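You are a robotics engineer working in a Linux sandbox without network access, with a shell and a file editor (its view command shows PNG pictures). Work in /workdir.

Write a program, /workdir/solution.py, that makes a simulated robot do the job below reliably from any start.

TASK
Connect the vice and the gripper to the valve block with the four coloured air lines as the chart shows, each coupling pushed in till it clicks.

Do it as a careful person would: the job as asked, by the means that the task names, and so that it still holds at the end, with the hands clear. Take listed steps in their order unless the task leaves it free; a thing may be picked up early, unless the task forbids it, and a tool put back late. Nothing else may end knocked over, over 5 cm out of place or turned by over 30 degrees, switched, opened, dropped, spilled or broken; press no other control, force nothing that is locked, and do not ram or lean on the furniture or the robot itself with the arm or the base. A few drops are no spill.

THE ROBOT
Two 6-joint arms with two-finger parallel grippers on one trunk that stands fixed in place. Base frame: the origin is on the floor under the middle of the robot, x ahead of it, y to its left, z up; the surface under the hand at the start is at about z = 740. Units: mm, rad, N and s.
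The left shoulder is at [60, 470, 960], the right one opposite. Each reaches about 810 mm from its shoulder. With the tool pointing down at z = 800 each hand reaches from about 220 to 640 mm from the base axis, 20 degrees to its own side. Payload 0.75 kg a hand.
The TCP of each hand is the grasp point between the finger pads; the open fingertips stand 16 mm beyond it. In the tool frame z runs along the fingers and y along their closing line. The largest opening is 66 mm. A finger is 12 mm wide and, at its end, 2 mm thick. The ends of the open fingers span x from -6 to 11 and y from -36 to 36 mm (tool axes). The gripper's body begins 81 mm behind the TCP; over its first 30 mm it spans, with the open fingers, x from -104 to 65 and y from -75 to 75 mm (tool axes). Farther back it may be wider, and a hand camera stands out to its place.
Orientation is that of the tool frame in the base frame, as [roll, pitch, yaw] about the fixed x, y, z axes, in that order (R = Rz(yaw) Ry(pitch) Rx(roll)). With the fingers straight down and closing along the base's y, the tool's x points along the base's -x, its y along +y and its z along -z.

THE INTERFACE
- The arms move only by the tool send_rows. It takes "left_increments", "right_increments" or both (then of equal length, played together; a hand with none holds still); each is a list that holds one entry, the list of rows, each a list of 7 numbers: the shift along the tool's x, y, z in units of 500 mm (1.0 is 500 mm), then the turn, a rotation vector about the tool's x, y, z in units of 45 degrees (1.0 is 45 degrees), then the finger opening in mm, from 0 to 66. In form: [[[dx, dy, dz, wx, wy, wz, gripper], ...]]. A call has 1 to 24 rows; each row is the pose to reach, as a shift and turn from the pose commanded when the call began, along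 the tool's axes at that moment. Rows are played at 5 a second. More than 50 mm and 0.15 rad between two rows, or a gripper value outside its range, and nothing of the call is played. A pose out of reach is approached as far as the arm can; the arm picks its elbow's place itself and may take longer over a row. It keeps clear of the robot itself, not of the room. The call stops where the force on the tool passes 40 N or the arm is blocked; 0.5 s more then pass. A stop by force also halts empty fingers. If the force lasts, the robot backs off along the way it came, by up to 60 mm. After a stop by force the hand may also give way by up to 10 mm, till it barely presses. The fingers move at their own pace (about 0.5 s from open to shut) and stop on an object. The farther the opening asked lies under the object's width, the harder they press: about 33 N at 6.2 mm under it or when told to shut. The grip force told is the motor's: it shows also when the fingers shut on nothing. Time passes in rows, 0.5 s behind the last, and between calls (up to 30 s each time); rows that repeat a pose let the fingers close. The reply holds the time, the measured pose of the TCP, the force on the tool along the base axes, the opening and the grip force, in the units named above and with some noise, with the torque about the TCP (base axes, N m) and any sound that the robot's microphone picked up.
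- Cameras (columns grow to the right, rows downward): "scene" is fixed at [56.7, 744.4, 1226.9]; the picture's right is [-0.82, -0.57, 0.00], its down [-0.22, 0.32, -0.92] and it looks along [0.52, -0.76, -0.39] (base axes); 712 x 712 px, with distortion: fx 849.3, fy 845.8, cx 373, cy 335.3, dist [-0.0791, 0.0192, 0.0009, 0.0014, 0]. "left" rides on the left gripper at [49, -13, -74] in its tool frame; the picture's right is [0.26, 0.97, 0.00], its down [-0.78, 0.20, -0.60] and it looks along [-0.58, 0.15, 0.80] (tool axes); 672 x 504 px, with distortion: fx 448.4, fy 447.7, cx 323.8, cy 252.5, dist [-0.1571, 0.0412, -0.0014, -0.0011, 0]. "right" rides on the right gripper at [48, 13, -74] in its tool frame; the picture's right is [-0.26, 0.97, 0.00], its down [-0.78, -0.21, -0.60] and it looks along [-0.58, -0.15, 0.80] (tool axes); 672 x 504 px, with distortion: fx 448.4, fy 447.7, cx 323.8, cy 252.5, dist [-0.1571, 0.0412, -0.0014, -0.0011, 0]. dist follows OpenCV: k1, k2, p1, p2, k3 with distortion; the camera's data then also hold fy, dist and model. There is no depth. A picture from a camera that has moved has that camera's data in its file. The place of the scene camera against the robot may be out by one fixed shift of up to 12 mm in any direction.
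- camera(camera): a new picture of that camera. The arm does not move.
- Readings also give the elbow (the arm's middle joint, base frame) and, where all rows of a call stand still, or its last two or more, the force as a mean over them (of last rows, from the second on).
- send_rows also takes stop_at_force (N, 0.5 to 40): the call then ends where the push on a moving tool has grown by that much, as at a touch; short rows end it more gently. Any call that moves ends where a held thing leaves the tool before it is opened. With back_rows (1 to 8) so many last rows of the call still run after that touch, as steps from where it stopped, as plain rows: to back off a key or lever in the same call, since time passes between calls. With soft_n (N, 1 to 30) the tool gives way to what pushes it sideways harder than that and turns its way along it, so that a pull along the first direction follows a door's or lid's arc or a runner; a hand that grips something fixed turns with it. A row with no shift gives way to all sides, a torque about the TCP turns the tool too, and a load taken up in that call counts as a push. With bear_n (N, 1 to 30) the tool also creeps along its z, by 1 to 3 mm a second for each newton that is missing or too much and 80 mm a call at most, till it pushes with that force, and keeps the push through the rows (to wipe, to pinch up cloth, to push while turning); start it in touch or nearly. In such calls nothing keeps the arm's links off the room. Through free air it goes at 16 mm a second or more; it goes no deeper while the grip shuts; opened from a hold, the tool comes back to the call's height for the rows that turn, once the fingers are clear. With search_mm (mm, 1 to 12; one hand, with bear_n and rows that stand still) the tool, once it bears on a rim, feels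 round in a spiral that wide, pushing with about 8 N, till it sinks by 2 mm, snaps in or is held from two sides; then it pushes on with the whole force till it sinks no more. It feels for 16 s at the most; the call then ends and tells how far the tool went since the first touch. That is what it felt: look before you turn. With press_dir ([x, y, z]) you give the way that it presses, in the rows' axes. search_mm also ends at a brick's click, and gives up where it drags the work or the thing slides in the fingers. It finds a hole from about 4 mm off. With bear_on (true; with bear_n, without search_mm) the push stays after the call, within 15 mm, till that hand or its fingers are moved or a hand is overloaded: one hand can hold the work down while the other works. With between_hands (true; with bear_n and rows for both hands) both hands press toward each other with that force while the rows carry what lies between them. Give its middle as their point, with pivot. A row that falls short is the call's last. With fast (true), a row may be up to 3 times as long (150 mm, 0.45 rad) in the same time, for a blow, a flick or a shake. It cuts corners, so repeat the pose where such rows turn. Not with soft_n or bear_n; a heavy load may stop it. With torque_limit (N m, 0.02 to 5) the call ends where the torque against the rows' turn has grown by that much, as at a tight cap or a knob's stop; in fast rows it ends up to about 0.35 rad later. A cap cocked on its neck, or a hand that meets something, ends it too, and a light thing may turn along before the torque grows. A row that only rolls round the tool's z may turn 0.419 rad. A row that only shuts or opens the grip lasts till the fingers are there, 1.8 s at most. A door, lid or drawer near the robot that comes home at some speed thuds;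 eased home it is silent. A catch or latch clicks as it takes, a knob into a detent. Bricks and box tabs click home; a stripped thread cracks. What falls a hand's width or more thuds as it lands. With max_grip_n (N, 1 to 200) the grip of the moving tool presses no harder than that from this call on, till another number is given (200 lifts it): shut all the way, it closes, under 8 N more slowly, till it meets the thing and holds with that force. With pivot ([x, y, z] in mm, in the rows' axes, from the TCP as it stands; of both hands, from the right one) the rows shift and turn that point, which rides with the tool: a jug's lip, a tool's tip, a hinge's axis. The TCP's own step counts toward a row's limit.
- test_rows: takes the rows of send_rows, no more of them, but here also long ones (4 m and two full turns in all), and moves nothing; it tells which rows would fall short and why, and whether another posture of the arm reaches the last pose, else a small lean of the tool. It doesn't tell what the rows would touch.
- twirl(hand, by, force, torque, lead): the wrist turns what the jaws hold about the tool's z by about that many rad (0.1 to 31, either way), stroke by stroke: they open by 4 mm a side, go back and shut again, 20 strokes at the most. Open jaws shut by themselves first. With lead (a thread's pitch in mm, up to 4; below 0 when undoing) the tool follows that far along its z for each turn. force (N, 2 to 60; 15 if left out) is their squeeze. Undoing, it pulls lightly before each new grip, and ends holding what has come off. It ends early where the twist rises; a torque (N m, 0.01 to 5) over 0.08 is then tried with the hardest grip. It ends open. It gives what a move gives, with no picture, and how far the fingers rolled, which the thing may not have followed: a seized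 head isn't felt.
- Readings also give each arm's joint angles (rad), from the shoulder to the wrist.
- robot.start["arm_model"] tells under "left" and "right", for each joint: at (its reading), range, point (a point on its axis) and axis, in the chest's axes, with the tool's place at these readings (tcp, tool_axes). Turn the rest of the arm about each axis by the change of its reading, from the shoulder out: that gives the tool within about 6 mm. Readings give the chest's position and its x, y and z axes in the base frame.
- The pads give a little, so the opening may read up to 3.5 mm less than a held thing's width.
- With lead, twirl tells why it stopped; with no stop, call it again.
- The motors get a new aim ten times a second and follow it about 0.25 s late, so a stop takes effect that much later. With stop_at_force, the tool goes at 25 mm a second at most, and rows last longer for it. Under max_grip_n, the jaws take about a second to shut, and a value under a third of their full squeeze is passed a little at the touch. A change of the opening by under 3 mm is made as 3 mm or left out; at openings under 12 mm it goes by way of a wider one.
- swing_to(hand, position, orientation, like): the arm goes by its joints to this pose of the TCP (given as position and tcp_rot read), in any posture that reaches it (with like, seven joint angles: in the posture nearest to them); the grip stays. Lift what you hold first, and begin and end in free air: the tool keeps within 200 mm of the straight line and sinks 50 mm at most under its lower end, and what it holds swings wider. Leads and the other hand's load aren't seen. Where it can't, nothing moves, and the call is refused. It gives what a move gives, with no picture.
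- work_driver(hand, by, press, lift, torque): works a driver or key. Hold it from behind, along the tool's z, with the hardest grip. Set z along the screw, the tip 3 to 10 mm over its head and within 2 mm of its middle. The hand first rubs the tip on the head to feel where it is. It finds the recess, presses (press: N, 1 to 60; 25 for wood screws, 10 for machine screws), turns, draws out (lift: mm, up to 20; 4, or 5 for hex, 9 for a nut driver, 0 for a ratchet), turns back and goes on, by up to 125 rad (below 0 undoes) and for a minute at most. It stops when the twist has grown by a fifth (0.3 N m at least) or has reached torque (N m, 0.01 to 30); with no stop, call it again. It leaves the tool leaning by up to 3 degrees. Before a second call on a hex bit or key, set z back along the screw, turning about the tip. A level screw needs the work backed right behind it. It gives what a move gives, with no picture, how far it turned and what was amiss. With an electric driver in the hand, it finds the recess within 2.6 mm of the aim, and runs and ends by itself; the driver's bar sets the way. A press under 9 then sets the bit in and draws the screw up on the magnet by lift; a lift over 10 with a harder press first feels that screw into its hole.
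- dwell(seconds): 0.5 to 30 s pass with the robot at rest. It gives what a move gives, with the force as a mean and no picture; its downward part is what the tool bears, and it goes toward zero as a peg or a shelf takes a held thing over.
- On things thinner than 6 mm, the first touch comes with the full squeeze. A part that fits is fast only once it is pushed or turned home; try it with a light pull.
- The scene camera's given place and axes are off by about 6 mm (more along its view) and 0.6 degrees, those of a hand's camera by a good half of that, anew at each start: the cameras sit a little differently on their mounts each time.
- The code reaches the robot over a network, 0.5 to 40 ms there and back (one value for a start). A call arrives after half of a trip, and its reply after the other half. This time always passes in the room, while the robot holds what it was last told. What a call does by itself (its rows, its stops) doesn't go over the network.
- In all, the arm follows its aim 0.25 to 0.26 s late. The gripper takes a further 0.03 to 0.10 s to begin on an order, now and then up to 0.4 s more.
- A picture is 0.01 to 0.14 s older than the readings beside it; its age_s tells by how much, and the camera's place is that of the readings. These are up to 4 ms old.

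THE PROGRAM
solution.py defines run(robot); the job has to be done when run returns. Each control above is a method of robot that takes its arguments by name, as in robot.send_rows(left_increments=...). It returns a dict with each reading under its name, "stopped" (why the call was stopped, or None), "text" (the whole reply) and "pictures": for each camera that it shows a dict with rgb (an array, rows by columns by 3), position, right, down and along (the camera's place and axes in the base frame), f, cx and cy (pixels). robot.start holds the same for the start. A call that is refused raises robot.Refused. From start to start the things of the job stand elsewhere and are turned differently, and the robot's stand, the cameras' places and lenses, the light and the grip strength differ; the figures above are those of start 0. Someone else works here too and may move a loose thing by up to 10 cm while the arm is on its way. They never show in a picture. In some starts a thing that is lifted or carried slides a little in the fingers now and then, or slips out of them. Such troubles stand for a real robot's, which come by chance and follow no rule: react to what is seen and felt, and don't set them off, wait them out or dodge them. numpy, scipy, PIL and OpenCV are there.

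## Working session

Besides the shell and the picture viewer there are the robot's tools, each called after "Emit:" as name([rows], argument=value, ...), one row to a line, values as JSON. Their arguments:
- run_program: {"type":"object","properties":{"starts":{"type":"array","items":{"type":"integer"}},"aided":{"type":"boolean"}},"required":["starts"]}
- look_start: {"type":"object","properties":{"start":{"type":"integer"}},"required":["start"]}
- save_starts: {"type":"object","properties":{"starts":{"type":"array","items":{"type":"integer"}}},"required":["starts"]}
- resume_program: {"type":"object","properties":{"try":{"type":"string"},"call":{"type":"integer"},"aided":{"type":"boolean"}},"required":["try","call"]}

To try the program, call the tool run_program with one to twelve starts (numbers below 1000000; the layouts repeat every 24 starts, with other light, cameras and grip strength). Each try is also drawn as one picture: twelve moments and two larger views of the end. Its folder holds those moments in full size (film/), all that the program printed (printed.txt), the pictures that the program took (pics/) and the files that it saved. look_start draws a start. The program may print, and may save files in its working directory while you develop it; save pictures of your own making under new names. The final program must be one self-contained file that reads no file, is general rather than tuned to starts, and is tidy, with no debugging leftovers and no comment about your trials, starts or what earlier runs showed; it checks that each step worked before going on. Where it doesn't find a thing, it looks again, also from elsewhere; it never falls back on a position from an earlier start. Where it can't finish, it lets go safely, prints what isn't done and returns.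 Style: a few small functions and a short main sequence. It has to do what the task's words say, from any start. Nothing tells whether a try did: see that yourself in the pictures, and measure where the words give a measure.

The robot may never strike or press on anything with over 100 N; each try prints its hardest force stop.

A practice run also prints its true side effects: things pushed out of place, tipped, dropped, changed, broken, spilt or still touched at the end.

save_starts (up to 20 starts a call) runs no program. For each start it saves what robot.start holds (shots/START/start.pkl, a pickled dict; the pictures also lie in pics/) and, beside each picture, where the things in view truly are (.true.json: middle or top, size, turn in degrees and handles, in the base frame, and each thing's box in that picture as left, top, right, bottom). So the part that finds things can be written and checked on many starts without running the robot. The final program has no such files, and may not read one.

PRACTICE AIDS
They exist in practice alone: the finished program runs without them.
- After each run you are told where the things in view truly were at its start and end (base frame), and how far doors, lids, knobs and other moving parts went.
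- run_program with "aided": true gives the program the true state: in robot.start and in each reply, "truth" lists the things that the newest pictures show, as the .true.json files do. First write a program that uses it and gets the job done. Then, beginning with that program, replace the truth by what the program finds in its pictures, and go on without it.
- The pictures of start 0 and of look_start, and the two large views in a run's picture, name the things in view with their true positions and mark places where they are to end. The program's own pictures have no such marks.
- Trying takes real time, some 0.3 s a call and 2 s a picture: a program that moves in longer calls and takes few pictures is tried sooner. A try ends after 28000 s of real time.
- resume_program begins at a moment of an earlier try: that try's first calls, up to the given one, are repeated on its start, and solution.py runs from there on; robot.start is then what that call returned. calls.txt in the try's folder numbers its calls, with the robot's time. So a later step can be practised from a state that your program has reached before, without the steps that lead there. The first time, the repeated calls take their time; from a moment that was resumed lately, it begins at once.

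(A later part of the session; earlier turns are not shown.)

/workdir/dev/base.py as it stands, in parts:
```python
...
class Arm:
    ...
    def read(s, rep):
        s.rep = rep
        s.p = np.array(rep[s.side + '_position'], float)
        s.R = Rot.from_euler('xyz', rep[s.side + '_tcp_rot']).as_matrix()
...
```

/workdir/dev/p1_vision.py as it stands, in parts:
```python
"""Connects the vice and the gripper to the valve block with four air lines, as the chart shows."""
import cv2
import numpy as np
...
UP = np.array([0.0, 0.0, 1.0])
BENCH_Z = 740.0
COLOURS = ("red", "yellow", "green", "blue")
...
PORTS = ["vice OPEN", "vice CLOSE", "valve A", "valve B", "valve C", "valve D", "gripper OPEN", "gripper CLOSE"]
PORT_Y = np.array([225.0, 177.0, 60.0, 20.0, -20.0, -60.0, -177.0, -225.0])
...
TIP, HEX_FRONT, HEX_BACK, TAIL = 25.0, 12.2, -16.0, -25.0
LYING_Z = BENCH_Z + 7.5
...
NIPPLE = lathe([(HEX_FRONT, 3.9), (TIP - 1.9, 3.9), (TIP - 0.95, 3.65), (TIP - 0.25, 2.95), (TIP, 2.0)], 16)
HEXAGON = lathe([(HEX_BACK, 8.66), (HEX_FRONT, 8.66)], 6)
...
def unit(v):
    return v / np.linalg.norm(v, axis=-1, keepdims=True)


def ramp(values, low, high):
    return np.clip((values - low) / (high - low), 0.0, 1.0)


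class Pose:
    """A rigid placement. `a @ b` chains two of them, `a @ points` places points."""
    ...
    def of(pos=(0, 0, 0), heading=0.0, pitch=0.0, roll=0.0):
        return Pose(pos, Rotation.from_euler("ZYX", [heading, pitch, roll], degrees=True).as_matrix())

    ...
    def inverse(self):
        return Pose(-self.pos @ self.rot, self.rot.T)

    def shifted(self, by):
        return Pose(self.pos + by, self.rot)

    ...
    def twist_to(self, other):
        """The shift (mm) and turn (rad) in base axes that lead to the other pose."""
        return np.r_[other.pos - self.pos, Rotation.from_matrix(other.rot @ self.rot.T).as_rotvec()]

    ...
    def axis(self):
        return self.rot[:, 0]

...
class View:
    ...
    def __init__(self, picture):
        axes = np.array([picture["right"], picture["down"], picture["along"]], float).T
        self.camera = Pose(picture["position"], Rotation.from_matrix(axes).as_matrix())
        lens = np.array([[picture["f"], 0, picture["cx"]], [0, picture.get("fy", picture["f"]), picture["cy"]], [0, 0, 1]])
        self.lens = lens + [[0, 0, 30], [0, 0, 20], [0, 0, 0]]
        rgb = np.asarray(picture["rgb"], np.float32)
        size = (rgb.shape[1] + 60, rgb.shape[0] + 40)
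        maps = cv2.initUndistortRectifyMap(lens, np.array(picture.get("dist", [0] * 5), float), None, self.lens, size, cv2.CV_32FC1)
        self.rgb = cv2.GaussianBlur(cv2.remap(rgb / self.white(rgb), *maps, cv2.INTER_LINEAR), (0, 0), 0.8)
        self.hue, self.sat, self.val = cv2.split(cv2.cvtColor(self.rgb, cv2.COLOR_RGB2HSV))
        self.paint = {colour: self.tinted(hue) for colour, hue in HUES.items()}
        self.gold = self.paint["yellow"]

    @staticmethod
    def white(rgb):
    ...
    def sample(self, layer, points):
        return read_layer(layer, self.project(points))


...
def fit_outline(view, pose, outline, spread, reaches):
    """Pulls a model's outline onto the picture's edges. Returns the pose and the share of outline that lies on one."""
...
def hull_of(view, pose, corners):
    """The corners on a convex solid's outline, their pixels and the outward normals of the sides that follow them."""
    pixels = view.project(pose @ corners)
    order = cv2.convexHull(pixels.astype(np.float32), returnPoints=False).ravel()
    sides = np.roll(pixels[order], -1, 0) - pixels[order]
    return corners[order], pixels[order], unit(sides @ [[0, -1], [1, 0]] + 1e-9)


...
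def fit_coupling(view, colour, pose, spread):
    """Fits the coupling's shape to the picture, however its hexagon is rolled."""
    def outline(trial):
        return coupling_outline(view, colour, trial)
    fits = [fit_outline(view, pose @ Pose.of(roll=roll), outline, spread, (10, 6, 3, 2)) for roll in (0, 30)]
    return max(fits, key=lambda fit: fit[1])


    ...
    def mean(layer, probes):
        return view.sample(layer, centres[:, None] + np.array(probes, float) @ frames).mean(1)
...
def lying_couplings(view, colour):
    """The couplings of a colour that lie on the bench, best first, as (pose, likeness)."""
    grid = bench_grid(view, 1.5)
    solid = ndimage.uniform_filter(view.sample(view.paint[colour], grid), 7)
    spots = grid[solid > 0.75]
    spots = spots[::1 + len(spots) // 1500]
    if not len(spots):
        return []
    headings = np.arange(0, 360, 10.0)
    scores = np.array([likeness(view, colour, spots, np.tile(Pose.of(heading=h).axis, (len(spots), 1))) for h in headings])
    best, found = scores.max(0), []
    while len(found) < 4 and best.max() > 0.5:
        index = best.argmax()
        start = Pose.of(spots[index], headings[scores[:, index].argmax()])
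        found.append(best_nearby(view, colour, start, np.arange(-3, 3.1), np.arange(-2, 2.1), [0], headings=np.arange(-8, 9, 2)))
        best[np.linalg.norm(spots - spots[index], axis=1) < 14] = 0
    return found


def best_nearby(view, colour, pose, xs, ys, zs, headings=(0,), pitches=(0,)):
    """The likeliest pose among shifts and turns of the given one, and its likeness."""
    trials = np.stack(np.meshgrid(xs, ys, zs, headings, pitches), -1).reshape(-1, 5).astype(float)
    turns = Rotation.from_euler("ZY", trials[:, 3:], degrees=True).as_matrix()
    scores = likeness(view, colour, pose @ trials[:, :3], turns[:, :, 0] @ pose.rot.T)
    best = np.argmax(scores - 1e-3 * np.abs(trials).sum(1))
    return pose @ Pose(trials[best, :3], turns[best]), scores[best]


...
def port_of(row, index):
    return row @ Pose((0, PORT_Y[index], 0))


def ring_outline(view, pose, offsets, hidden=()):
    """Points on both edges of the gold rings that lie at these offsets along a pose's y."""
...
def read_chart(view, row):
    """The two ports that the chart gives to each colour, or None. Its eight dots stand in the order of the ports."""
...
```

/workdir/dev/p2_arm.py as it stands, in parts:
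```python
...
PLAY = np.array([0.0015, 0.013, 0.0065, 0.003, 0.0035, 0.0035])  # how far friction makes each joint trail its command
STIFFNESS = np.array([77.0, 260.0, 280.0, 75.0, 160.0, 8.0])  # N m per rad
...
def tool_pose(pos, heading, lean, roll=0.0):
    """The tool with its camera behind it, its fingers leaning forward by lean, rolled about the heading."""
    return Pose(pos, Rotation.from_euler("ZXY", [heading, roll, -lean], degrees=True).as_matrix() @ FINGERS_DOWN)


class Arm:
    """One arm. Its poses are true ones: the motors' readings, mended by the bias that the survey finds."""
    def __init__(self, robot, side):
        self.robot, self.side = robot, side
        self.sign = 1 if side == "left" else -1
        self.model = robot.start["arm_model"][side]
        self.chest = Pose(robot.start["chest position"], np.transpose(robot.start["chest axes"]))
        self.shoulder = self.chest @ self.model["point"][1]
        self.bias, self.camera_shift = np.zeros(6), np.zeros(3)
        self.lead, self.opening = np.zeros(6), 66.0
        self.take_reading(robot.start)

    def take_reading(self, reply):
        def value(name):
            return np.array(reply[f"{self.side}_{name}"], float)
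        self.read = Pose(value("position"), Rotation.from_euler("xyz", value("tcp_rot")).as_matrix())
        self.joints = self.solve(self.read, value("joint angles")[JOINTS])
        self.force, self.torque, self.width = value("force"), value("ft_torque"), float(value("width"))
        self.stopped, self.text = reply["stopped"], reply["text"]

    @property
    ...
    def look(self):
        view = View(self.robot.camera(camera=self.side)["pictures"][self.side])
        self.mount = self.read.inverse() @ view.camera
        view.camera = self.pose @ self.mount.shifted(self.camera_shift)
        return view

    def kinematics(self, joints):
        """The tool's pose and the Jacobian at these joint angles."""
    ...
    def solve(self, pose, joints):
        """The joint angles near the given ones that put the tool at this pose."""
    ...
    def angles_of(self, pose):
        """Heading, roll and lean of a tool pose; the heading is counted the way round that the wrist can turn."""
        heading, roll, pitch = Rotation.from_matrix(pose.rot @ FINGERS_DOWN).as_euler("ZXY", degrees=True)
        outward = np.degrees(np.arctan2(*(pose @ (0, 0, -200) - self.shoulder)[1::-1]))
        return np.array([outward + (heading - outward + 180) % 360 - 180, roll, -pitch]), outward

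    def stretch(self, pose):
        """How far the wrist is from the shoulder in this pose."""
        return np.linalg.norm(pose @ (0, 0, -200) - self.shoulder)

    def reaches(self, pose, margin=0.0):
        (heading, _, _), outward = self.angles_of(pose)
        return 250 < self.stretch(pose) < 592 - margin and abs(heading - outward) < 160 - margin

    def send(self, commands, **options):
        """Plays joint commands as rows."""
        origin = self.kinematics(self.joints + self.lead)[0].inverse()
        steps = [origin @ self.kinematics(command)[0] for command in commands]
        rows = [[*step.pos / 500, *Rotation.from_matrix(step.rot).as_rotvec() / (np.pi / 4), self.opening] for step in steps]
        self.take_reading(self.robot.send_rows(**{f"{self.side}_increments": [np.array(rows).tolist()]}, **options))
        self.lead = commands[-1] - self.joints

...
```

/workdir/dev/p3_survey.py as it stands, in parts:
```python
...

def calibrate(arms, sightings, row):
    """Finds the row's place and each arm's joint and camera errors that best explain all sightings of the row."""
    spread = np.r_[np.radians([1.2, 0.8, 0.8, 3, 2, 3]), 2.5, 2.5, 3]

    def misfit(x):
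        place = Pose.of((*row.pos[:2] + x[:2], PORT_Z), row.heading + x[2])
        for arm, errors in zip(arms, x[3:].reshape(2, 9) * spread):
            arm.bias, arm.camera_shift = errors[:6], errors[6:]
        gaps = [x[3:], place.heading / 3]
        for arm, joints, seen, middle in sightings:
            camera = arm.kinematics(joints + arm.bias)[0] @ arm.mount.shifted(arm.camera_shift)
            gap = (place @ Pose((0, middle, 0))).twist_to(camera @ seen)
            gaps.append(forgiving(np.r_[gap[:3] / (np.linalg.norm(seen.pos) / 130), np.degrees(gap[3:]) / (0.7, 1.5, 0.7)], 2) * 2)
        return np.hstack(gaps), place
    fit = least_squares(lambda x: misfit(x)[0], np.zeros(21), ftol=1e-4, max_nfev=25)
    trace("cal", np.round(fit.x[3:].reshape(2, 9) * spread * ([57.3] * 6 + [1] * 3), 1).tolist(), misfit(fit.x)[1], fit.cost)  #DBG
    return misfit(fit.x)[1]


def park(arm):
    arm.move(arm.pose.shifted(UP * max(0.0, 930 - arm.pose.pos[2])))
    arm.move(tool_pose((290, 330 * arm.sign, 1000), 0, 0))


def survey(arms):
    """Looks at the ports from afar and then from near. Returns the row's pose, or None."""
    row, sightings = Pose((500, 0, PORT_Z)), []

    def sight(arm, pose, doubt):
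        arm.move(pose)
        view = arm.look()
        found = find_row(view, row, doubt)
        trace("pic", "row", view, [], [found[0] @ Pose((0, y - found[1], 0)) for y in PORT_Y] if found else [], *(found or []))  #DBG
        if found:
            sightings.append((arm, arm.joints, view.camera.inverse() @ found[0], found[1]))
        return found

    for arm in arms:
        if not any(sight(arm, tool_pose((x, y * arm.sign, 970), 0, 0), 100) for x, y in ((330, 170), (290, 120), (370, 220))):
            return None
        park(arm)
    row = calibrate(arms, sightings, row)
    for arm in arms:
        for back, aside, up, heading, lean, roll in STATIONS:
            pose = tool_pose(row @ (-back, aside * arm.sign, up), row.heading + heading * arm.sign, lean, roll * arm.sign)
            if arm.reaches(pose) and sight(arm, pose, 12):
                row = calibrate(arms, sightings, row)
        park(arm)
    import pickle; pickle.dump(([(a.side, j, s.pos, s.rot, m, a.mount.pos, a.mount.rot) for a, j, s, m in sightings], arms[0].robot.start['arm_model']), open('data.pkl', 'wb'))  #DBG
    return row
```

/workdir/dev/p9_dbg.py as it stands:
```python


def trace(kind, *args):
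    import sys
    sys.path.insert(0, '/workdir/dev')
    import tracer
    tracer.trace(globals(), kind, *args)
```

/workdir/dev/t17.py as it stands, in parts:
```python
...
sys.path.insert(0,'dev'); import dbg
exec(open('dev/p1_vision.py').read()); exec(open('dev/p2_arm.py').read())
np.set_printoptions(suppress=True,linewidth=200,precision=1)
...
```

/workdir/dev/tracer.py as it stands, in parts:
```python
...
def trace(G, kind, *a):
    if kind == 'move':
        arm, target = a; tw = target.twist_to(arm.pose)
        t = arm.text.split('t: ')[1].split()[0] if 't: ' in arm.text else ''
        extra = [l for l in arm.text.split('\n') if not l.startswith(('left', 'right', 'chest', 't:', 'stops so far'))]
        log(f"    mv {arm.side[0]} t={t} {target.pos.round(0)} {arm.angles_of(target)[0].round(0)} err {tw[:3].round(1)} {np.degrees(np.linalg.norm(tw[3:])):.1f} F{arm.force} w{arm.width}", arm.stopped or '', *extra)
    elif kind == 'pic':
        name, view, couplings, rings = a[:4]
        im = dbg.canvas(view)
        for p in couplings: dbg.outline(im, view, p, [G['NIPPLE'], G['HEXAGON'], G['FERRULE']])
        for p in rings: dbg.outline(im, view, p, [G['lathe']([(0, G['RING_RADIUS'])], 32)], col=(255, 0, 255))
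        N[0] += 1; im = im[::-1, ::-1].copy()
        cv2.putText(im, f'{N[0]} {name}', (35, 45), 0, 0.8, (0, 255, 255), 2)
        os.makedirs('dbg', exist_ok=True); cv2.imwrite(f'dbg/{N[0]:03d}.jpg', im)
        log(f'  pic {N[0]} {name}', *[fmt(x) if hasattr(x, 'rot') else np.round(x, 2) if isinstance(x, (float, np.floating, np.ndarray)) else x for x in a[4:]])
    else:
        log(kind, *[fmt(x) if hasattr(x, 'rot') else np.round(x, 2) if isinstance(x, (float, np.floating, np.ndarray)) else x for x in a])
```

```bash
cd /workdir && python3 - <<'E'
s=open('dev/p1_vision.py').read()
s=s.replace('''        self.gold = self.paint["yellow"]
''','''        self.gold = self.paint["yellow"]
        self.lines = np.max(list(self.paint.values()), 0)
''')
s=s.replace('''        best[np.linalg.norm(spots - spots[index], axis=1) < 14] = 0
''','''        best[np.all(np.abs(found[-1][0].inverse() @ spots) < (34, 11, 1), axis=1)] = 0
''')
s=s.replace('''def best_nearby(''','''def crowding(views, points):
    """For each point, how surely a line lies there: one picture shows paint, and none shows bare bench around it."""
    painted = np.max([view.sample(view.lines, points) for view, _ in views], 0)
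    bare = np.max([view.sample(layer, points) for view, layer in views], 0)
    return painted * (1 - bare)


def with_bare(view, margin):
    """The view and where it shows neither a line nor a finger within so many pixels."""
    return view, ndimage.minimum_filter(((view.lines < 0.3) & (view.val > 0.45)).astype(np.float32), 2 * margin + 1)


def best_nearby(''')
open('dev/p1_vision.py','w').write(s)

s=open('dev/p2_arm.py').read()
a=s.index("    def send(")
s=s[:a]+'''    def send(self, commands):
        """Plays joint commands as rows. Tells whether nothing stopped them."""
        way, last = [], self.joints + self.lead
        for command in commands:
            step = self.kinematics(last)[0].twist_to(self.kinematics(command)[0])
            count = 1 + int(max(np.linalg.norm(step[:3]) / 45, np.linalg.norm(step[3:]) / 0.135))
            way += list(np.linspace(last, command, count + 1)[1:])
            last = command
        for part in np.array_split(way, 1 + (len(way) - 1) // 24):
            origin = self.kinematics(self.joints + self.lead)[0].inverse()
            steps = [origin @ self.kinematics(command)[0] for command in part]
            rows = [[*step.pos / 500, *Rotation.from_matrix(step.rot).as_rotvec() / (np.pi / 4), self.opening] for step in steps]
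            self.take_reading(self.robot.send_rows(**{f"{self.side}_increments": [np.array(rows).tolist()]}))
            self.lead = np.zeros(6) if "now the measured one" in self.text else part[-1] - self.joints
            if self.stopped:
                return False
        return True

    def move(self, *targets, pace=30.0):
        """Goes through the targets along straight lines, each joint's command leading it by its play."""
        way, end = [], np.r_[self.pose.pos, self.angles_of(self.pose)[0]]
        for target in targets:
            start, end = end, np.r_[target.pos, self.angles_of(target)[0]]
            count = 1 + int(max(np.linalg.norm((end - start)[:3]) / pace, np.abs(end - start)[3:].sum() / 6))
            way += [start + (end - start) * step / count for step in (*range(1, count), count - 0.25, count)]
        before, joints, lead, commands = self.joints, self.joints, np.clip(self.lead, -PLAY, PLAY), []
        for point in way:
            following = self.solve(tool_pose(point[:3], point[3], point[5], point[4]), joints + self.bias) - self.bias
            lead = lead + ramp(np.abs(following - joints), 0, 0.001) * (PLAY * np.sign(following - joints) - lead)
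            joints = following
            commands.append(joints + lead)
        done = self.send(commands)
        if done:
            self.lead = np.where(np.abs(self.joints - before) > 0.004, lead, np.clip(self.lead, -PLAY, PLAY))
        trace("move", self, targets[-1])  #DBG
        return done

    def grip(self, opening):
        self.opening = float(opening)
        self.send([self.joints + self.lead] * 3)

    def push(self, point, direction, force, rest):
        """Presses on a point with a force, bending each soft joint by its own share so that the tool keeps its line."""
        tool, jacobian = self.kinematics(self.joints + self.bias)
        wrench = force * np.r_[direction, np.cross(point - tool.pos, direction)] / 1000
        command = self.joints + rest + jacobian.T @ wrench / STIFFNESS
        done = self.send([*np.linspace(self.joints + self.lead, command, 4)[1:], command])
        trace("move", self, self.pose)  #DBG
        return done
'''
s=s.replace('''        self.force, self.torque, self.width = value("force"), value("ft_torque"), float(value("width"))
        self.stopped, self.text = reply["stopped"], reply["text"]
''','''        self.width, self.stopped, self.text = float(value("width")), reply["stopped"], reply["text"]
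        self.clicked |= "snap" in self.text or "click" in self.text
        self.force, self.grasp, self.t = value("force"), value("grasp_force"), reply["t"]  #DBG
''')
s=s.replace("self.lead, self.opening = np.zeros(6), 66.0","self.lead, self.opening, self.clicked = np.zeros(6), 66.0, False")
open('dev/p2_arm.py','w').write(s)

s=open('dev/p3_survey.py').read()
a=s.index("def park("); b=s.index("def survey(")
s=s[:a]+'''def rise_to(arm, target):
    """Goes up, clear of everything, and then to the target."""
    arm.move(arm.pose.shifted(UP * max(0.0, SAFE_Z - arm.pose.pos[2])), target)


def park(arm):
    home = tool_pose((290, 380 * arm.sign, 1010), -40 * arm.sign, 0)
    if np.linalg.norm(arm.pose.pos - home.pos) > 20:
        rise_to(arm, home)


'''+s[b:]
s=s.replace("\n\n\ndef calibrate","\nSAFE_Z = BENCH_Z + 125\n\n\ndef calibrate",1)
s='\n'.join(l for l in s.split('\n') if 'import pickle' not in l)
s+='''

def read_wiring(arms, row):
    """Looks at the chart from one place after another until it can be read."""
    for back, aside, up, heading, lean in CHART_STATIONS:
        for arm in arms:
            pose = tool_pose(row @ (-back, aside * arm.sign, up), row.heading + heading * arm.sign, lean)
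            if arm.reaches(pose):
                arm.move(pose)
                view = arm.look()
                wiring = read_chart(view, row)
                trace("pic", "chart", view, [], [], wiring)  #DBG
                park(arm)
                if wiring:
                    return wiring
    return None
'''
s=s.replace("SAFE_Z = ","CHART_STATIONS = [(230, 180, 280, -26, 12), (230, 140, 250, -10, 20), (230, 140, 250, -32, 20), (200, 60, 190, -7, 70)]\nSAFE_Z = ",1)
open('dev/p3_survey.py','w').write(s)
s=open('dev/tracer.py').read()
s=s.replace("""        t = arm.text.split('t: ')[1].split()[0] if 't: ' in arm.text else ''\n""","        t = arm.t\n")
s=s.replace("arm.stopped or '', *extra)","*extra)")
open('dev/tracer.py','w').write(s)
E
cat > dev/p4_job.py <<'E'


# ---------------------------------------------------------------- room for the hand

# Boxes as (low corner, high corner): the blocks with what stands on them (row frame), the robot's own platform (base frame).
BLOCKS = [((0, 150, -43), (120, 252, 32)), ((10, 155, 32), (110, 247, 57)), ((0, -81, -43), (60, 81, 27)),
          ((12, -62, 27), (70, 62, 57)), ((0, -245, -43), (60, -157, 27)), ((12, -235, 27), (45, -167, 87))]
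PLATFORM = [((-300, -600, 770), (160, 600, 833))]
OPEN, WIDE, SHUT_ON_HEXAGON = 28.0, 66.0, 15.0
PAD = np.array([2.5, 0.0, 8.0])  # the place between the pads that takes a coupling's axis (tool frame)
LEAN, GRIP_AT = 18.0, -6.0
SEATED_DEPTH = TIP - HEX_FRONT


def hand_points(opening):
    """Points on the hand's outside (tool frame), the fingertips' corners first."""
    sections = [((-6, 11), 2, 16), ((-11, 15), 7, 0), ((-16, 20), 12, -15), ((-20, 24), 17, -32), ((-25, 28), 20, -48), ((-20, 22), 20, -65)]
    fingers = [(x, side * (opening / 2 + thick), z) for xs, thick, z in sections for x in xs for side in (-1, 1)]
    rail = [(x, y, -78) for x in (-20, 20) for y in (-75, -55, 55, 75)]
    cameras = [(x, y, z) for x, z in ((45, -80), (64, -74), (-70, -110), (-108, -100)) for y in (-24, 24)]
    return np.array(fingers + rail + cameras, float)


def gap_to(boxes, points):
    low, high = np.array(boxes, float).transpose(1, 0, 2)
    return np.maximum(low - points[:, None], points[:, None] - high).max(2).min()


def grip_pose(coupling, along=GRIP_AT, turn=0, lean=LEAN, roll=0):
    """The tool around a lying coupling or its hose, with the fingertips just on the bench."""
    tool = coupling @ tool_pose((along, 0, 0), turn, lean, roll) @ Pose(-PAD)
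    floor = min(coupling.pos[2] - LYING_Z, 1.5) + BENCH_Z
    too_low = floor - (tool @ hand_points(SHUT_ON_HEXAGON)[:4])[:, 2].min()
    return tool.shifted(tool.rot[:, 2] * max(too_low, 0) / tool.rot[2, 2])


def backed_off(tool, by):
    return tool @ Pose((0, 0, -by))


def at_port(port, held, depth, roll):
    """The tool's pose that holds the nipple so deep in the port."""
    return port @ Pose.of((depth - TIP, 0, 0), roll=roll) @ held.inverse()


class Job:
    """What is known of the work: where the ports are, which line goes where, and what is done."""

    def __init__(self, arms, row, wiring):
        self.arms, self.row, self.wiring = arms, row, wiring
        self.seated, self.failures, self.views = set(), [], []

    def free_ports(self, colour):
        return [port for port in self.wiring[colour] if port not in self.seated]

    def failures_near(self, pos, within):
        return sum(np.linalg.norm(pos - other) < within for other in self.failures)

    def room(self, tool, opening):
        """How far the hand stays from the blocks, the seated couplings and the platform."""
        plugs = [((-45, PORT_Y[port] - 8, -8), (0, PORT_Y[port] + 8, 8)) for port in self.seated]
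        points = tool @ hand_points(opening)
        return min(gap_to(BLOCKS + plugs, self.row.inverse() @ points), gap_to(PLATFORM, points) - 8)

    def roll_for(self, arm, port, held=None):
        """The least roll about the port's axis with which the arm can plug it, or None."""
        held = held or grip_pose(Pose((0, 0, LYING_Z))).inverse() @ Pose((0, 0, LYING_Z))
        for roll in -arm.sign * np.arange(0, 37, 6):
            tool = at_port(port_of(self.row, port), held, 7, roll)
            if arm.reaches(tool, 14) and self.room(tool, OPEN) > 2:
                return roll
        return None

    def ports_for(self, arm, colour):
        """The colour's free ports that the arm can plug, from its own side inward."""
        ports = [port for port in self.free_ports(colour) if self.roll_for(arm, port) is not None]
        return sorted(ports, key=lambda port: port * arm.sign)

    def grips(self, arm, coupling):
        """The arm's ways to take this end of a line, as (cost, tool pose, whether it can be plugged so)."""
        found = []
        places = [(GRIP_AT + shift, 0, abs(shift) / 40) for shift in (0, -3, 6)]
        places += [(along, turn, 1.0 + abs(along) / 200) for along in (-3, 19, -27, -40, -52) for turn in (0, 180) if turn or along != -3]
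        for (along, turn, cost), lean, roll in product(places, (LEAN, 10, 25), (0, -12, 12, -24, 24)):
            tool = grip_pose(coupling, along, turn, lean, roll)
            if arm.reaches(tool, 4) and arm.reaches(tool.shifted(UP * 100)) and self.room(tool, OPEN) > 6:
                extra = abs(lean - LEAN) / 50 + abs(roll) / 100 + 0.6 * self.failures_near(tool.pos, 7)
                found.append((cost + extra, tool, cost < 1))
        return found


# ---------------------------------------------------------------- finding and taking a coupling

# Places over the bench from which a hand looks for the couplings: back, aside, up, heading, lean (row frame, left arm's signs).
OVERVIEWS = [(220, 230, 260, -82, -10), (150, 130, 240, -30, -15), (260, 130, 240, -50, -20), (180, 330, 220, -60, -25)]
FINGER_PATH = np.array([(x, side * y, z) for x in (-6, -2, 3, 7, 11) for y in (13.5, 16.5) for z in (13, 8, 0, -12, -24) for side in (-1, 1)])


def loose_couplings(job, view, colour):
    found = [(pose, score) for pose, score in lying_couplings(view, colour) if (job.row.inverse() @ pose.pos)[0] < -8]
    return [(pose, score) for pose, score in found if score > 0.62 and unit(view.camera.pos - pose.pos)[2] > 0.5]


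def look_over_bench(job, station):
    """The loose couplings that the hands see from a station, as (colour, pose, likeness), the likeliest of each colour."""
    back, aside, up, heading, lean = station
    job.views, found = [], []
    for arm in job.arms:
        arm.opening = WIDE
        pose = tool_pose(job.row @ (-back, aside * arm.sign, up), job.row.heading + heading * arm.sign, lean)
        if arm.reaches(pose):
            rise_to(arm, pose)
            view = arm.look()
            job.views.append(with_bare(view, 6))
            found += [(colour, *seen) for colour in COLOURS if job.free_ports(colour) for seen in loose_couplings(job, view, colour)]
            trace("pic", "over", view, [f[1] for f in found], [], [(c, p.pos.round().tolist(), round(p.heading), round(float(s), 2)) for c, p, s in found])  #DBG
            if aside < 200:
                park(arm)
    best = []
    for colour, pose, score in sorted(found, key=lambda seen: 0.1 * job.failures_near(seen[1].pos, 20) - seen[2]):
        same = [other for c, other, _ in best if c == colour]
        if len(same) < len(job.free_ports(colour)) and all(np.linalg.norm(pose.pos - other.pos) > 17 for other in same):
            best.append((colour, pose, score))
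    return best


def choose_work(job):
    """The next (arm, colour, coupling) to work on, or None if no loose coupling can be found and reached."""
    def urgency(seen):
        colour, pose, score = seen
        return job.failures_near(pose.pos, 40) // 2 + (score < 0.75), len(job.free_ports(colour)), -pose.pos[0]

    def effort(arm):
        least = min([cost for cost, _, _ in job.grips(arm, coupling)], default=np.inf)
        return least + 0.9 * (not job.ports_for(arm, colour)) + arm.stretch(grip_pose(coupling)) / 1000

    for station in OVERVIEWS:
        for colour, coupling, _ in sorted(look_over_bench(job, station), key=urgency):
            efforts = [effort(arm) for arm in job.arms]
            if min(efforts) < np.inf:
                return job.arms[int(np.argmin(efforts))], colour, coupling
    return None


def see_lying(job, arm, colour, near, within):
    """A new picture and the exact pose of the lying coupling that it shows near a place (None if there is none)."""
    view = arm.look()
    found = [pose for pose, _ in loose_couplings(job, view, colour) if np.linalg.norm(pose.pos - near) < within]
    fits = [fit_coupling(view, colour, pose, (3, 3, 4, 10, 6, 4)) for pose in found]
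    trace("pic", "lying", view, [f[0] for f in fits], [], *[x for f in fits for x in f])  #DBG
    fits = [(share - np.linalg.norm(pose.pos - near) / 100, pose) for pose, share in fits if share > 0.5]
    if not fits:
        return view, None
    pose = max(fits, key=lambda fit: fit[0])[1]
    pitch = -np.degrees(np.arcsin(pose.axis[2]))
    return view, Pose.of(pose.pos, pose.heading, pitch if abs(pitch) > 5 else 0)


def hover_over(job, arm, coupling):
    """Brings the hand's camera close over a coupling."""
    heading = min(job.grips(arm, coupling), key=lambda grip: grip[0])[1].heading + 180
    for up, (back, lean) in product((90, 120, 150), ((45, 8), (20, -5), (0, -15), (60, 20))):
        tool = tool_pose(Pose.of(coupling.pos, heading) @ (-back, 0, up), heading, lean)
        if arm.reaches(tool) and job.room(tool, WIDE) > 10:
            return arm.move(tool.shifted(UP * 30), tool)
    return False


def pick(job, arm, colour, guess):
    """Takes hold of a line's end and lifts it. Returns the coupling's pose in the tool frame and whether that is fit to plug."""
    view, coupling = see_lying(job, arm, colour, guess.pos, 45) if hover_over(job, arm, guess) else (None, None)
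    grips = job.grips(arm, coupling) if coupling else []
    if not grips:
        job.failures.append(guess.pos)
        return None, False
    views = job.views + [with_bare(view, 1)]
    costs = [cost + 8 * crowding(views, tool @ FINGER_PATH).mean() for cost, tool, _ in grips]
    _, tool, fit_to_plug = grips[int(np.argmin(costs))]
    held = tool.inverse() @ coupling
    trace("grip", min(costs), grips[int(np.argmin(costs))][0], fit_to_plug, held, 'best plug', min([c for c, g in zip(costs, grips) if g[2]], default=9))  #DBG
    job.failures.append(tool.pos)
    arm.opening = OPEN
    arm.move(backed_off(tool, 45).shifted(UP * 40), backed_off(tool, 45), backed_off(tool, 22), pace=15)
    if fit_to_plug:
        _, coupling = see_lying(job, arm, colour, coupling.pos, 12)
        if not coupling:
            return None, False
        tool = (coupling @ held.inverse()).shifted(UP * 0)
    if not (arm.move(backed_off(tool, 9), pace=8) and arm.move(backed_off(tool, 1), pace=5)):
        return None, False
    held = arm.pose.inverse() @ coupling
    arm.grip(0)
    trace("gripped", arm.width, arm.grasp, held)  #DBG
    if not 2 < arm.width < 19:
        return None, False
    fit_to_plug &= 12 < arm.width < 17
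    arm.move(backed_off(arm.pose, 25), backed_off(arm.pose, 25).shifted(UP * 65), pace=15)
    return (held, fit_to_plug) if arm.width > 2 else (None, False)


def let_go(arm):
    """Opens the fingers a little and draws them back."""
    arm.grip(OPEN)
    arm.move(backed_off(arm.pose, 45), pace=15)


def put_down(job, arm, colour, held):
    """Lays the held end on a bare spot, from where an arm can take it to its port. Tells whether there was one."""
    here = arm.pose @ held
    takers = [other for other in job.arms if job.ports_for(other, colour)]
    plugged = [port_of(job.row, port).pos for port in job.wiring[colour] if port in job.seated]
    patch = np.array(list(product(range(-40, 41, 8), range(-28, 29, 7), (-4, 8))), float)
    options = []
    for back, y, heading in product(range(80, 241, 20), range(-240, 241, 20), (0, -30, 30, -60, 60, -90, 90, -135, 135)):
        spot = Pose.of((job.row.pos[0] - back, y, LYING_Z + 1), heading)
        cost = abs(heading) / 150 + np.linalg.norm(spot.pos - here.pos) / 400 + abs(back - 120) / 300
        options.append((cost + 2 * any(np.linalg.norm(spot.pos - port) > 330 for port in plugged), spot))
    best = (np.inf, None)
    for cost, spot in sorted(options, key=lambda option: option[0]):
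        if cost >= best[0]:
            break
        tool = spot @ held.inverse()
        if arm.reaches(tool.shifted(UP * 60), 5) and job.room(tool, OPEN) > 8:
            cost += 3 * (not any(other.reaches(grip_pose(spot), 25) for other in takers))
            cost += 10 * crowding(job.views, spot @ patch).mean() + 0.5 * job.failures_near(spot.pos, 40)
            best = min(best, (cost, tool), key=lambda option: option[0])
    trace("put", best[0], best[1] @ held)  #DBG
    tool = best[1] or arm.pose
    tool = tool.shifted(UP * (BENCH_Z + 2 - (tool @ hand_points(SHUT_ON_HEXAGON)[:4])[:, 2].min()))
    if arm.move(tool.shifted(UP * 70), pace=20):
        arm.move(tool.shifted(UP * 15), tool, pace=12)
    let_go(arm)


# ---------------------------------------------------------------- plugging

def see_held(arm, view, colour, held):
    """The held coupling's pose in the tool frame as the picture shows it, or None."""
    spread, shifts = (3, 2, 3, 15, 6, 2), (np.arange(-12, 12.1, 1.5), (-2, 0, 2), np.arange(-6, 6.1, 1.5))
    pose, share = fit_coupling(view, colour, arm.pose @ held, spread)
    if share < 0.85:
        guess, _ = best_nearby(view, colour, arm.pose @ held, *shifts, pitches=range(-24, 25, 6))
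        pose, share = max((pose, share), fit_coupling(view, colour, guess, spread), key=lambda fit: fit[1])
    seen = arm.pose.inverse() @ pose
    trace("pic", "held", view, [pose], [], seen, share)  #DBG
    across = unit(np.cross(np.cross(seen.axis, (0, 1, 0)), seen.axis))
    return Pose(seen.pos, np.c_[seen.axis, across, np.cross(seen.axis, across)]) if share > 0.55 else None


def see_port(view, port, coupling):
    """The port's pose, corrected by its ring as seen past the held coupling."""
    hidden = [hull_of(view, coupling, part) for part in (NIPPLE, HEXAGON)]
    seen, share = fit_outline(view, port, lambda trial: ring_outline(view, trial, [0], hidden), (3, 3, 3, 0.1, 0.1, 0.1), (12, 6, 3, 2))
    trace("pic", "ring", view, [coupling], [seen], seen.pos - port.pos, share)  #DBG
    return seen if share > 0.45 else port


def tip_in(port, arm, held):
    """Where the nipple's tip is in the port's frame."""
    return port.inverse() @ (arm.pose @ held @ (TIP, 0, 0))


def press_home(arm, port, held, forces):
    """Pushes along the port's axis, harder step by step, until it clicks, misses the hole or slips. Then eases off."""
    rest = np.clip(arm.lead, -PLAY, PLAY)
    for force in forces:
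        pushed = arm.push(arm.pose @ held.pos, port.axis, force, rest)
        depth = tip_in(port, arm, held)[0]
        trace("tip", force, tip_in(port, arm, held))  #DBG
        if arm.clicked or not pushed or depth > SEATED_DEPTH + 4 or (force > 8 and depth < 3.2):
            break
    arm.push(arm.pose @ held.pos, port.axis, 0, np.zeros(6))


def insert(job, arm, colour, index, held):
    """Steers the held coupling into a port and pushes. Returns the port's pose and the hold, which is None once it is lost."""
    port = port_of(job.row, index)
    for attempt in range(4):
        roll = job.roll_for(arm, index, held)
        if roll is None:
            break
        start = at_port(port, held, -55, roll)
        arm.move(*[start.shifted(UP * 55)] * (attempt == 0), start, at_port(port, held, -32, roll), pace=20)
        view = arm.look()
        held, before = see_held(arm, view, colour, held) if arm.width > 10 else None, held
        if held is None or job.roll_for(arm, index, held) is None:
            return port, held or before, False
        port = see_port(view, port, arm.pose @ held)
        for depth in (-20, -11, -5, 0, 3):
            aside = port.rot @ (tip_in(port, arm, held) * (0, 0.3, 0.3)) * (depth > -10)
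            arm.move(at_port(port, held, depth, roll).shifted(aside), pace=5)
            trace("tip", tip_in(port, arm, held))  #DBG
            if depth == -11:
                port = see_port(arm.look(), port, arm.pose @ held)
        press_home(arm, port, held, (5, 10, 15, 19, 23, 27))
        if arm.clicked or tip_in(port, arm, held)[0] > 5:
            return port, held, True
        arm.move(arm.pose.shifted(-10 * port.axis), pace=5)
    return port, held, False


def see_plugged(arm, colour, port):
    """How deep the coupling of this colour sits in the port, or None if there is none."""
    view = arm.look()
    guess, _ = best_nearby(view, colour, port @ Pose((8 - TIP, 0, 0)), np.arange(-6, 7), (-2, 0, 2), (-2, 0, 2))
    pose, share = fit_coupling(view, colour, guess, (2, 2, 2, 15, 2, 2))
    tip = port.inverse() @ (pose @ (TIP, 0, 0))
    trace("pic", "plugged", view, [pose], [port], tip, share)  #DBG
    return tip[0] if share > 0.4 and np.linalg.norm(tip[1:]) < 6 else None


def plug(job, arm, colour, held):
    """Takes the held coupling to a free port of its colour and pushes it in until it clicks."""
    index = job.ports_for(arm, colour)[0]
    arm.clicked = False
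    port, held, entered = insert(job, arm, colour, index, held)
    if not entered:
        return put_down(job, arm, colour, held) if arm.width > 2 else None
    for _ in range(3):
        around = arm.pose
        let_go(arm)
        depth = see_plugged(arm, colour, port)
        if arm.clicked or depth is None:
            break
        # It slid in the fingers before it clicked: take it behind the hexagon, whose back the fingers cannot slide past.
        held = (port @ Pose((depth - TIP - 29, 0, 0), port.rot.T @ around.rot) @ Pose(-PAD)).inverse() @ port @ Pose((depth - TIP, 0, 0))
        behind = at_port(port, held, depth, 0)
        arm.move(backed_off(behind, 40).shifted(-8 * port.axis), behind.shifted(-8 * port.axis), pace=10)
        arm.move(behind, pace=4)
        arm.grip(0)
        trace("regrip", arm.width, tip_in(port, arm, held))  #DBG
        press_home(arm, port, held, (8, 15, 21, 26, 31))
    trace("PLUG", colour, PORTS[index], arm.clicked, depth)  #DBG
    if arm.clicked:
        job.seated.add(index)
        job.failures = []


# ---------------------------------------------------------------- the job

def connect_lines(job):
    for _ in range(32):
        work = choose_work(job) if len(job.seated) < len(PORTS) else None
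        if not work:
            return
        arm, colour, coupling = work
        trace("WORK", arm.side, colour, coupling, job.ports_for(arm, colour))  #DBG
        park(next(other for other in job.arms if other is not arm))
        held, fit_to_plug = pick(job, arm, colour, coupling)
        if fit_to_plug and job.ports_for(arm, colour):
            plug(job, arm, colour, held)
        elif held:
            put_down(job, arm, colour, held)
        else:
            let_go(arm)


def run(robot):
    arms = [Arm(robot, "left"), Arm(robot, "right")]
    row = survey(arms)
    wiring = row and read_wiring(arms, row)
    if not wiring:
        print("Nothing is connected: the ports or the chart could not be made out.")
        return
    job = Job(arms, row, wiring)
    connect_lines(job)
    for arm in arms:
        park(arm)
    missing = [name for index, name in enumerate(PORTS) if index not in job.seated]
    print("Not connected: " + ", ".join(missing) if missing else "All eight couplings clicked home.")
E
sed -i 's/^import cv2$/from itertools import product\n\nimport cv2/' dev/p1_vision.py
cat > dev/mk.sh <<'E'
#!/bin/bash
cd /workdir && cat dev/p1_vision.py dev/p2_arm.py dev/p3_survey.py dev/p4_job.py dev/p9_dbg.py > solution.py && python3 -m py_compile solution.py && wc -l solution.py
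E
chmod +x dev/mk.sh; dev/mk.sh
```

```text
978 solution.py
```

Emit:
run_program(starts=[0,1])

```text
start 0: the program ran to its end; ended at 1107 s after 676 calls; force stops 1, the hardest at 40 N; side effects: none; picture: runs/014_start0/film.png
truly, at the start (base frame, mm): blue air line middle [469.0, 235.0, 744.0]; blue coupling middle [417.0, 100.0, 747.0], turned 53.0 degrees; blue coupling middle [465.0, 90.0, 747.0], turned 92.0 degrees; yellow air line middle [363.0, -189.0, 744.0]; yellow coupling middle [312.0, -61.0, 747.0], turned 19.0 degrees; yellow coupling middle [356.0, -39.0, 747.0], turned 98.0 degrees; red air line middle [424.0, -206.0, 746.0]; red coupling middle [467.0, -72.0, 747.0], turned 161.0 degrees; red coupling middle [489.0, -79.0, 747.0], turned 154.0 degrees; green air line middle [409.0, 307.0, 744.0]; green coupling middle [325.0, 190.0, 747.0], turned 82.0 degrees; green coupling middle [368.0, 169.0, 747.0], turned 51.0 degrees
truly, at the end (base frame, mm): blue air line middle [410.0, 28.0, 764.0]; blue coupling middle [533.0, -60.0, 781.0], turned 94.0 degrees; blue coupling middle [531.0, 176.0, 782.0], turned -167.0 degrees; yellow air line middle [414.0, 104.0, 767.0]; yellow coupling middle [532.0, 224.0, 782.0], turned 91.0 degrees; yellow coupling middle [533.0, -20.0, 782.0], turned 90.0 degrees; red air line middle [403.0, -110.0, 761.0]; red coupling middle [528.0, 19.0, 782.0], turned 90.0 degrees; red coupling middle [533.0, -223.0, 782.0], turned -90.0 degrees; green air line middle [336.0, 77.0, 701.0]; green coupling middle [288.0, 66.0, 496.0], turned -84.0 degrees; green coupling middle [532.0, 60.0, 781.0], turned -94.0 degrees
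Not connected: valve B, gripper OPEN

start 1: the program ran to its end; ended at 848 s after 531 calls; force stops 0; side effects: none; picture: runs/014_start1/film.png
truly, at the start (base frame, mm): blue air line middle [466.0, 274.0, 744.0]; blue coupling middle [399.0, 146.0, 747.0], turned 46.0 degrees; blue coupling middle [445.0, 131.0, 747.0], turned 85.0 degrees; yellow air line middle [291.0, -245.0, 744.0]; yellow coupling middle [306.0, -101.0, 747.0], turned -10.0 degrees; yellow coupling middle [352.0, -114.0, 747.0], turned 11.0 degrees; red air line middle [499.0, -247.0, 744.0]; red coupling middle [449.0, -113.0, 747.0], turned 107.0 degrees; red coupling middle [496.0, -104.0, 747.0], turned 104.0 degrees; green air line middle [271.0, 114.0, 742.0]; green coupling middle [326.0, -19.0, 747.0], turned -136.0 degrees; green coupling middle [367.0, 7.0, 747.0], turned -155.0 degrees
truly, at the end (base frame, mm): blue air line middle [400.0, 60.0, 761.0]; blue coupling middle [526.0, -60.0, 780.0], turned 98.0 degrees; blue coupling middle [533.0, 176.0, 782.0], turned 122.0 degrees; yellow air line middle [332.0, -61.0, 699.0]; yellow coupling middle [275.0, -58.0, 491.0], turned -77.0 degrees; yellow coupling middle [533.0, -21.0, 782.0], turned 93.0 degrees; red air line middle [402.0, -102.0, 765.0]; red coupling middle [528.0, 19.0, 781.0], turned 89.0 degrees; red coupling middle [533.0, -223.0, 782.0], turned 7.0 degrees; green air line middle [391.0, 78.0, 753.0]; green coupling middle [533.0, 60.0, 782.0], turned 97.0 degrees; green coupling middle [462.0, -37.0, 747.0], turned 24.0 degrees
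Not connected: vice OPEN, valve B, valve D, gripper OPEN
```

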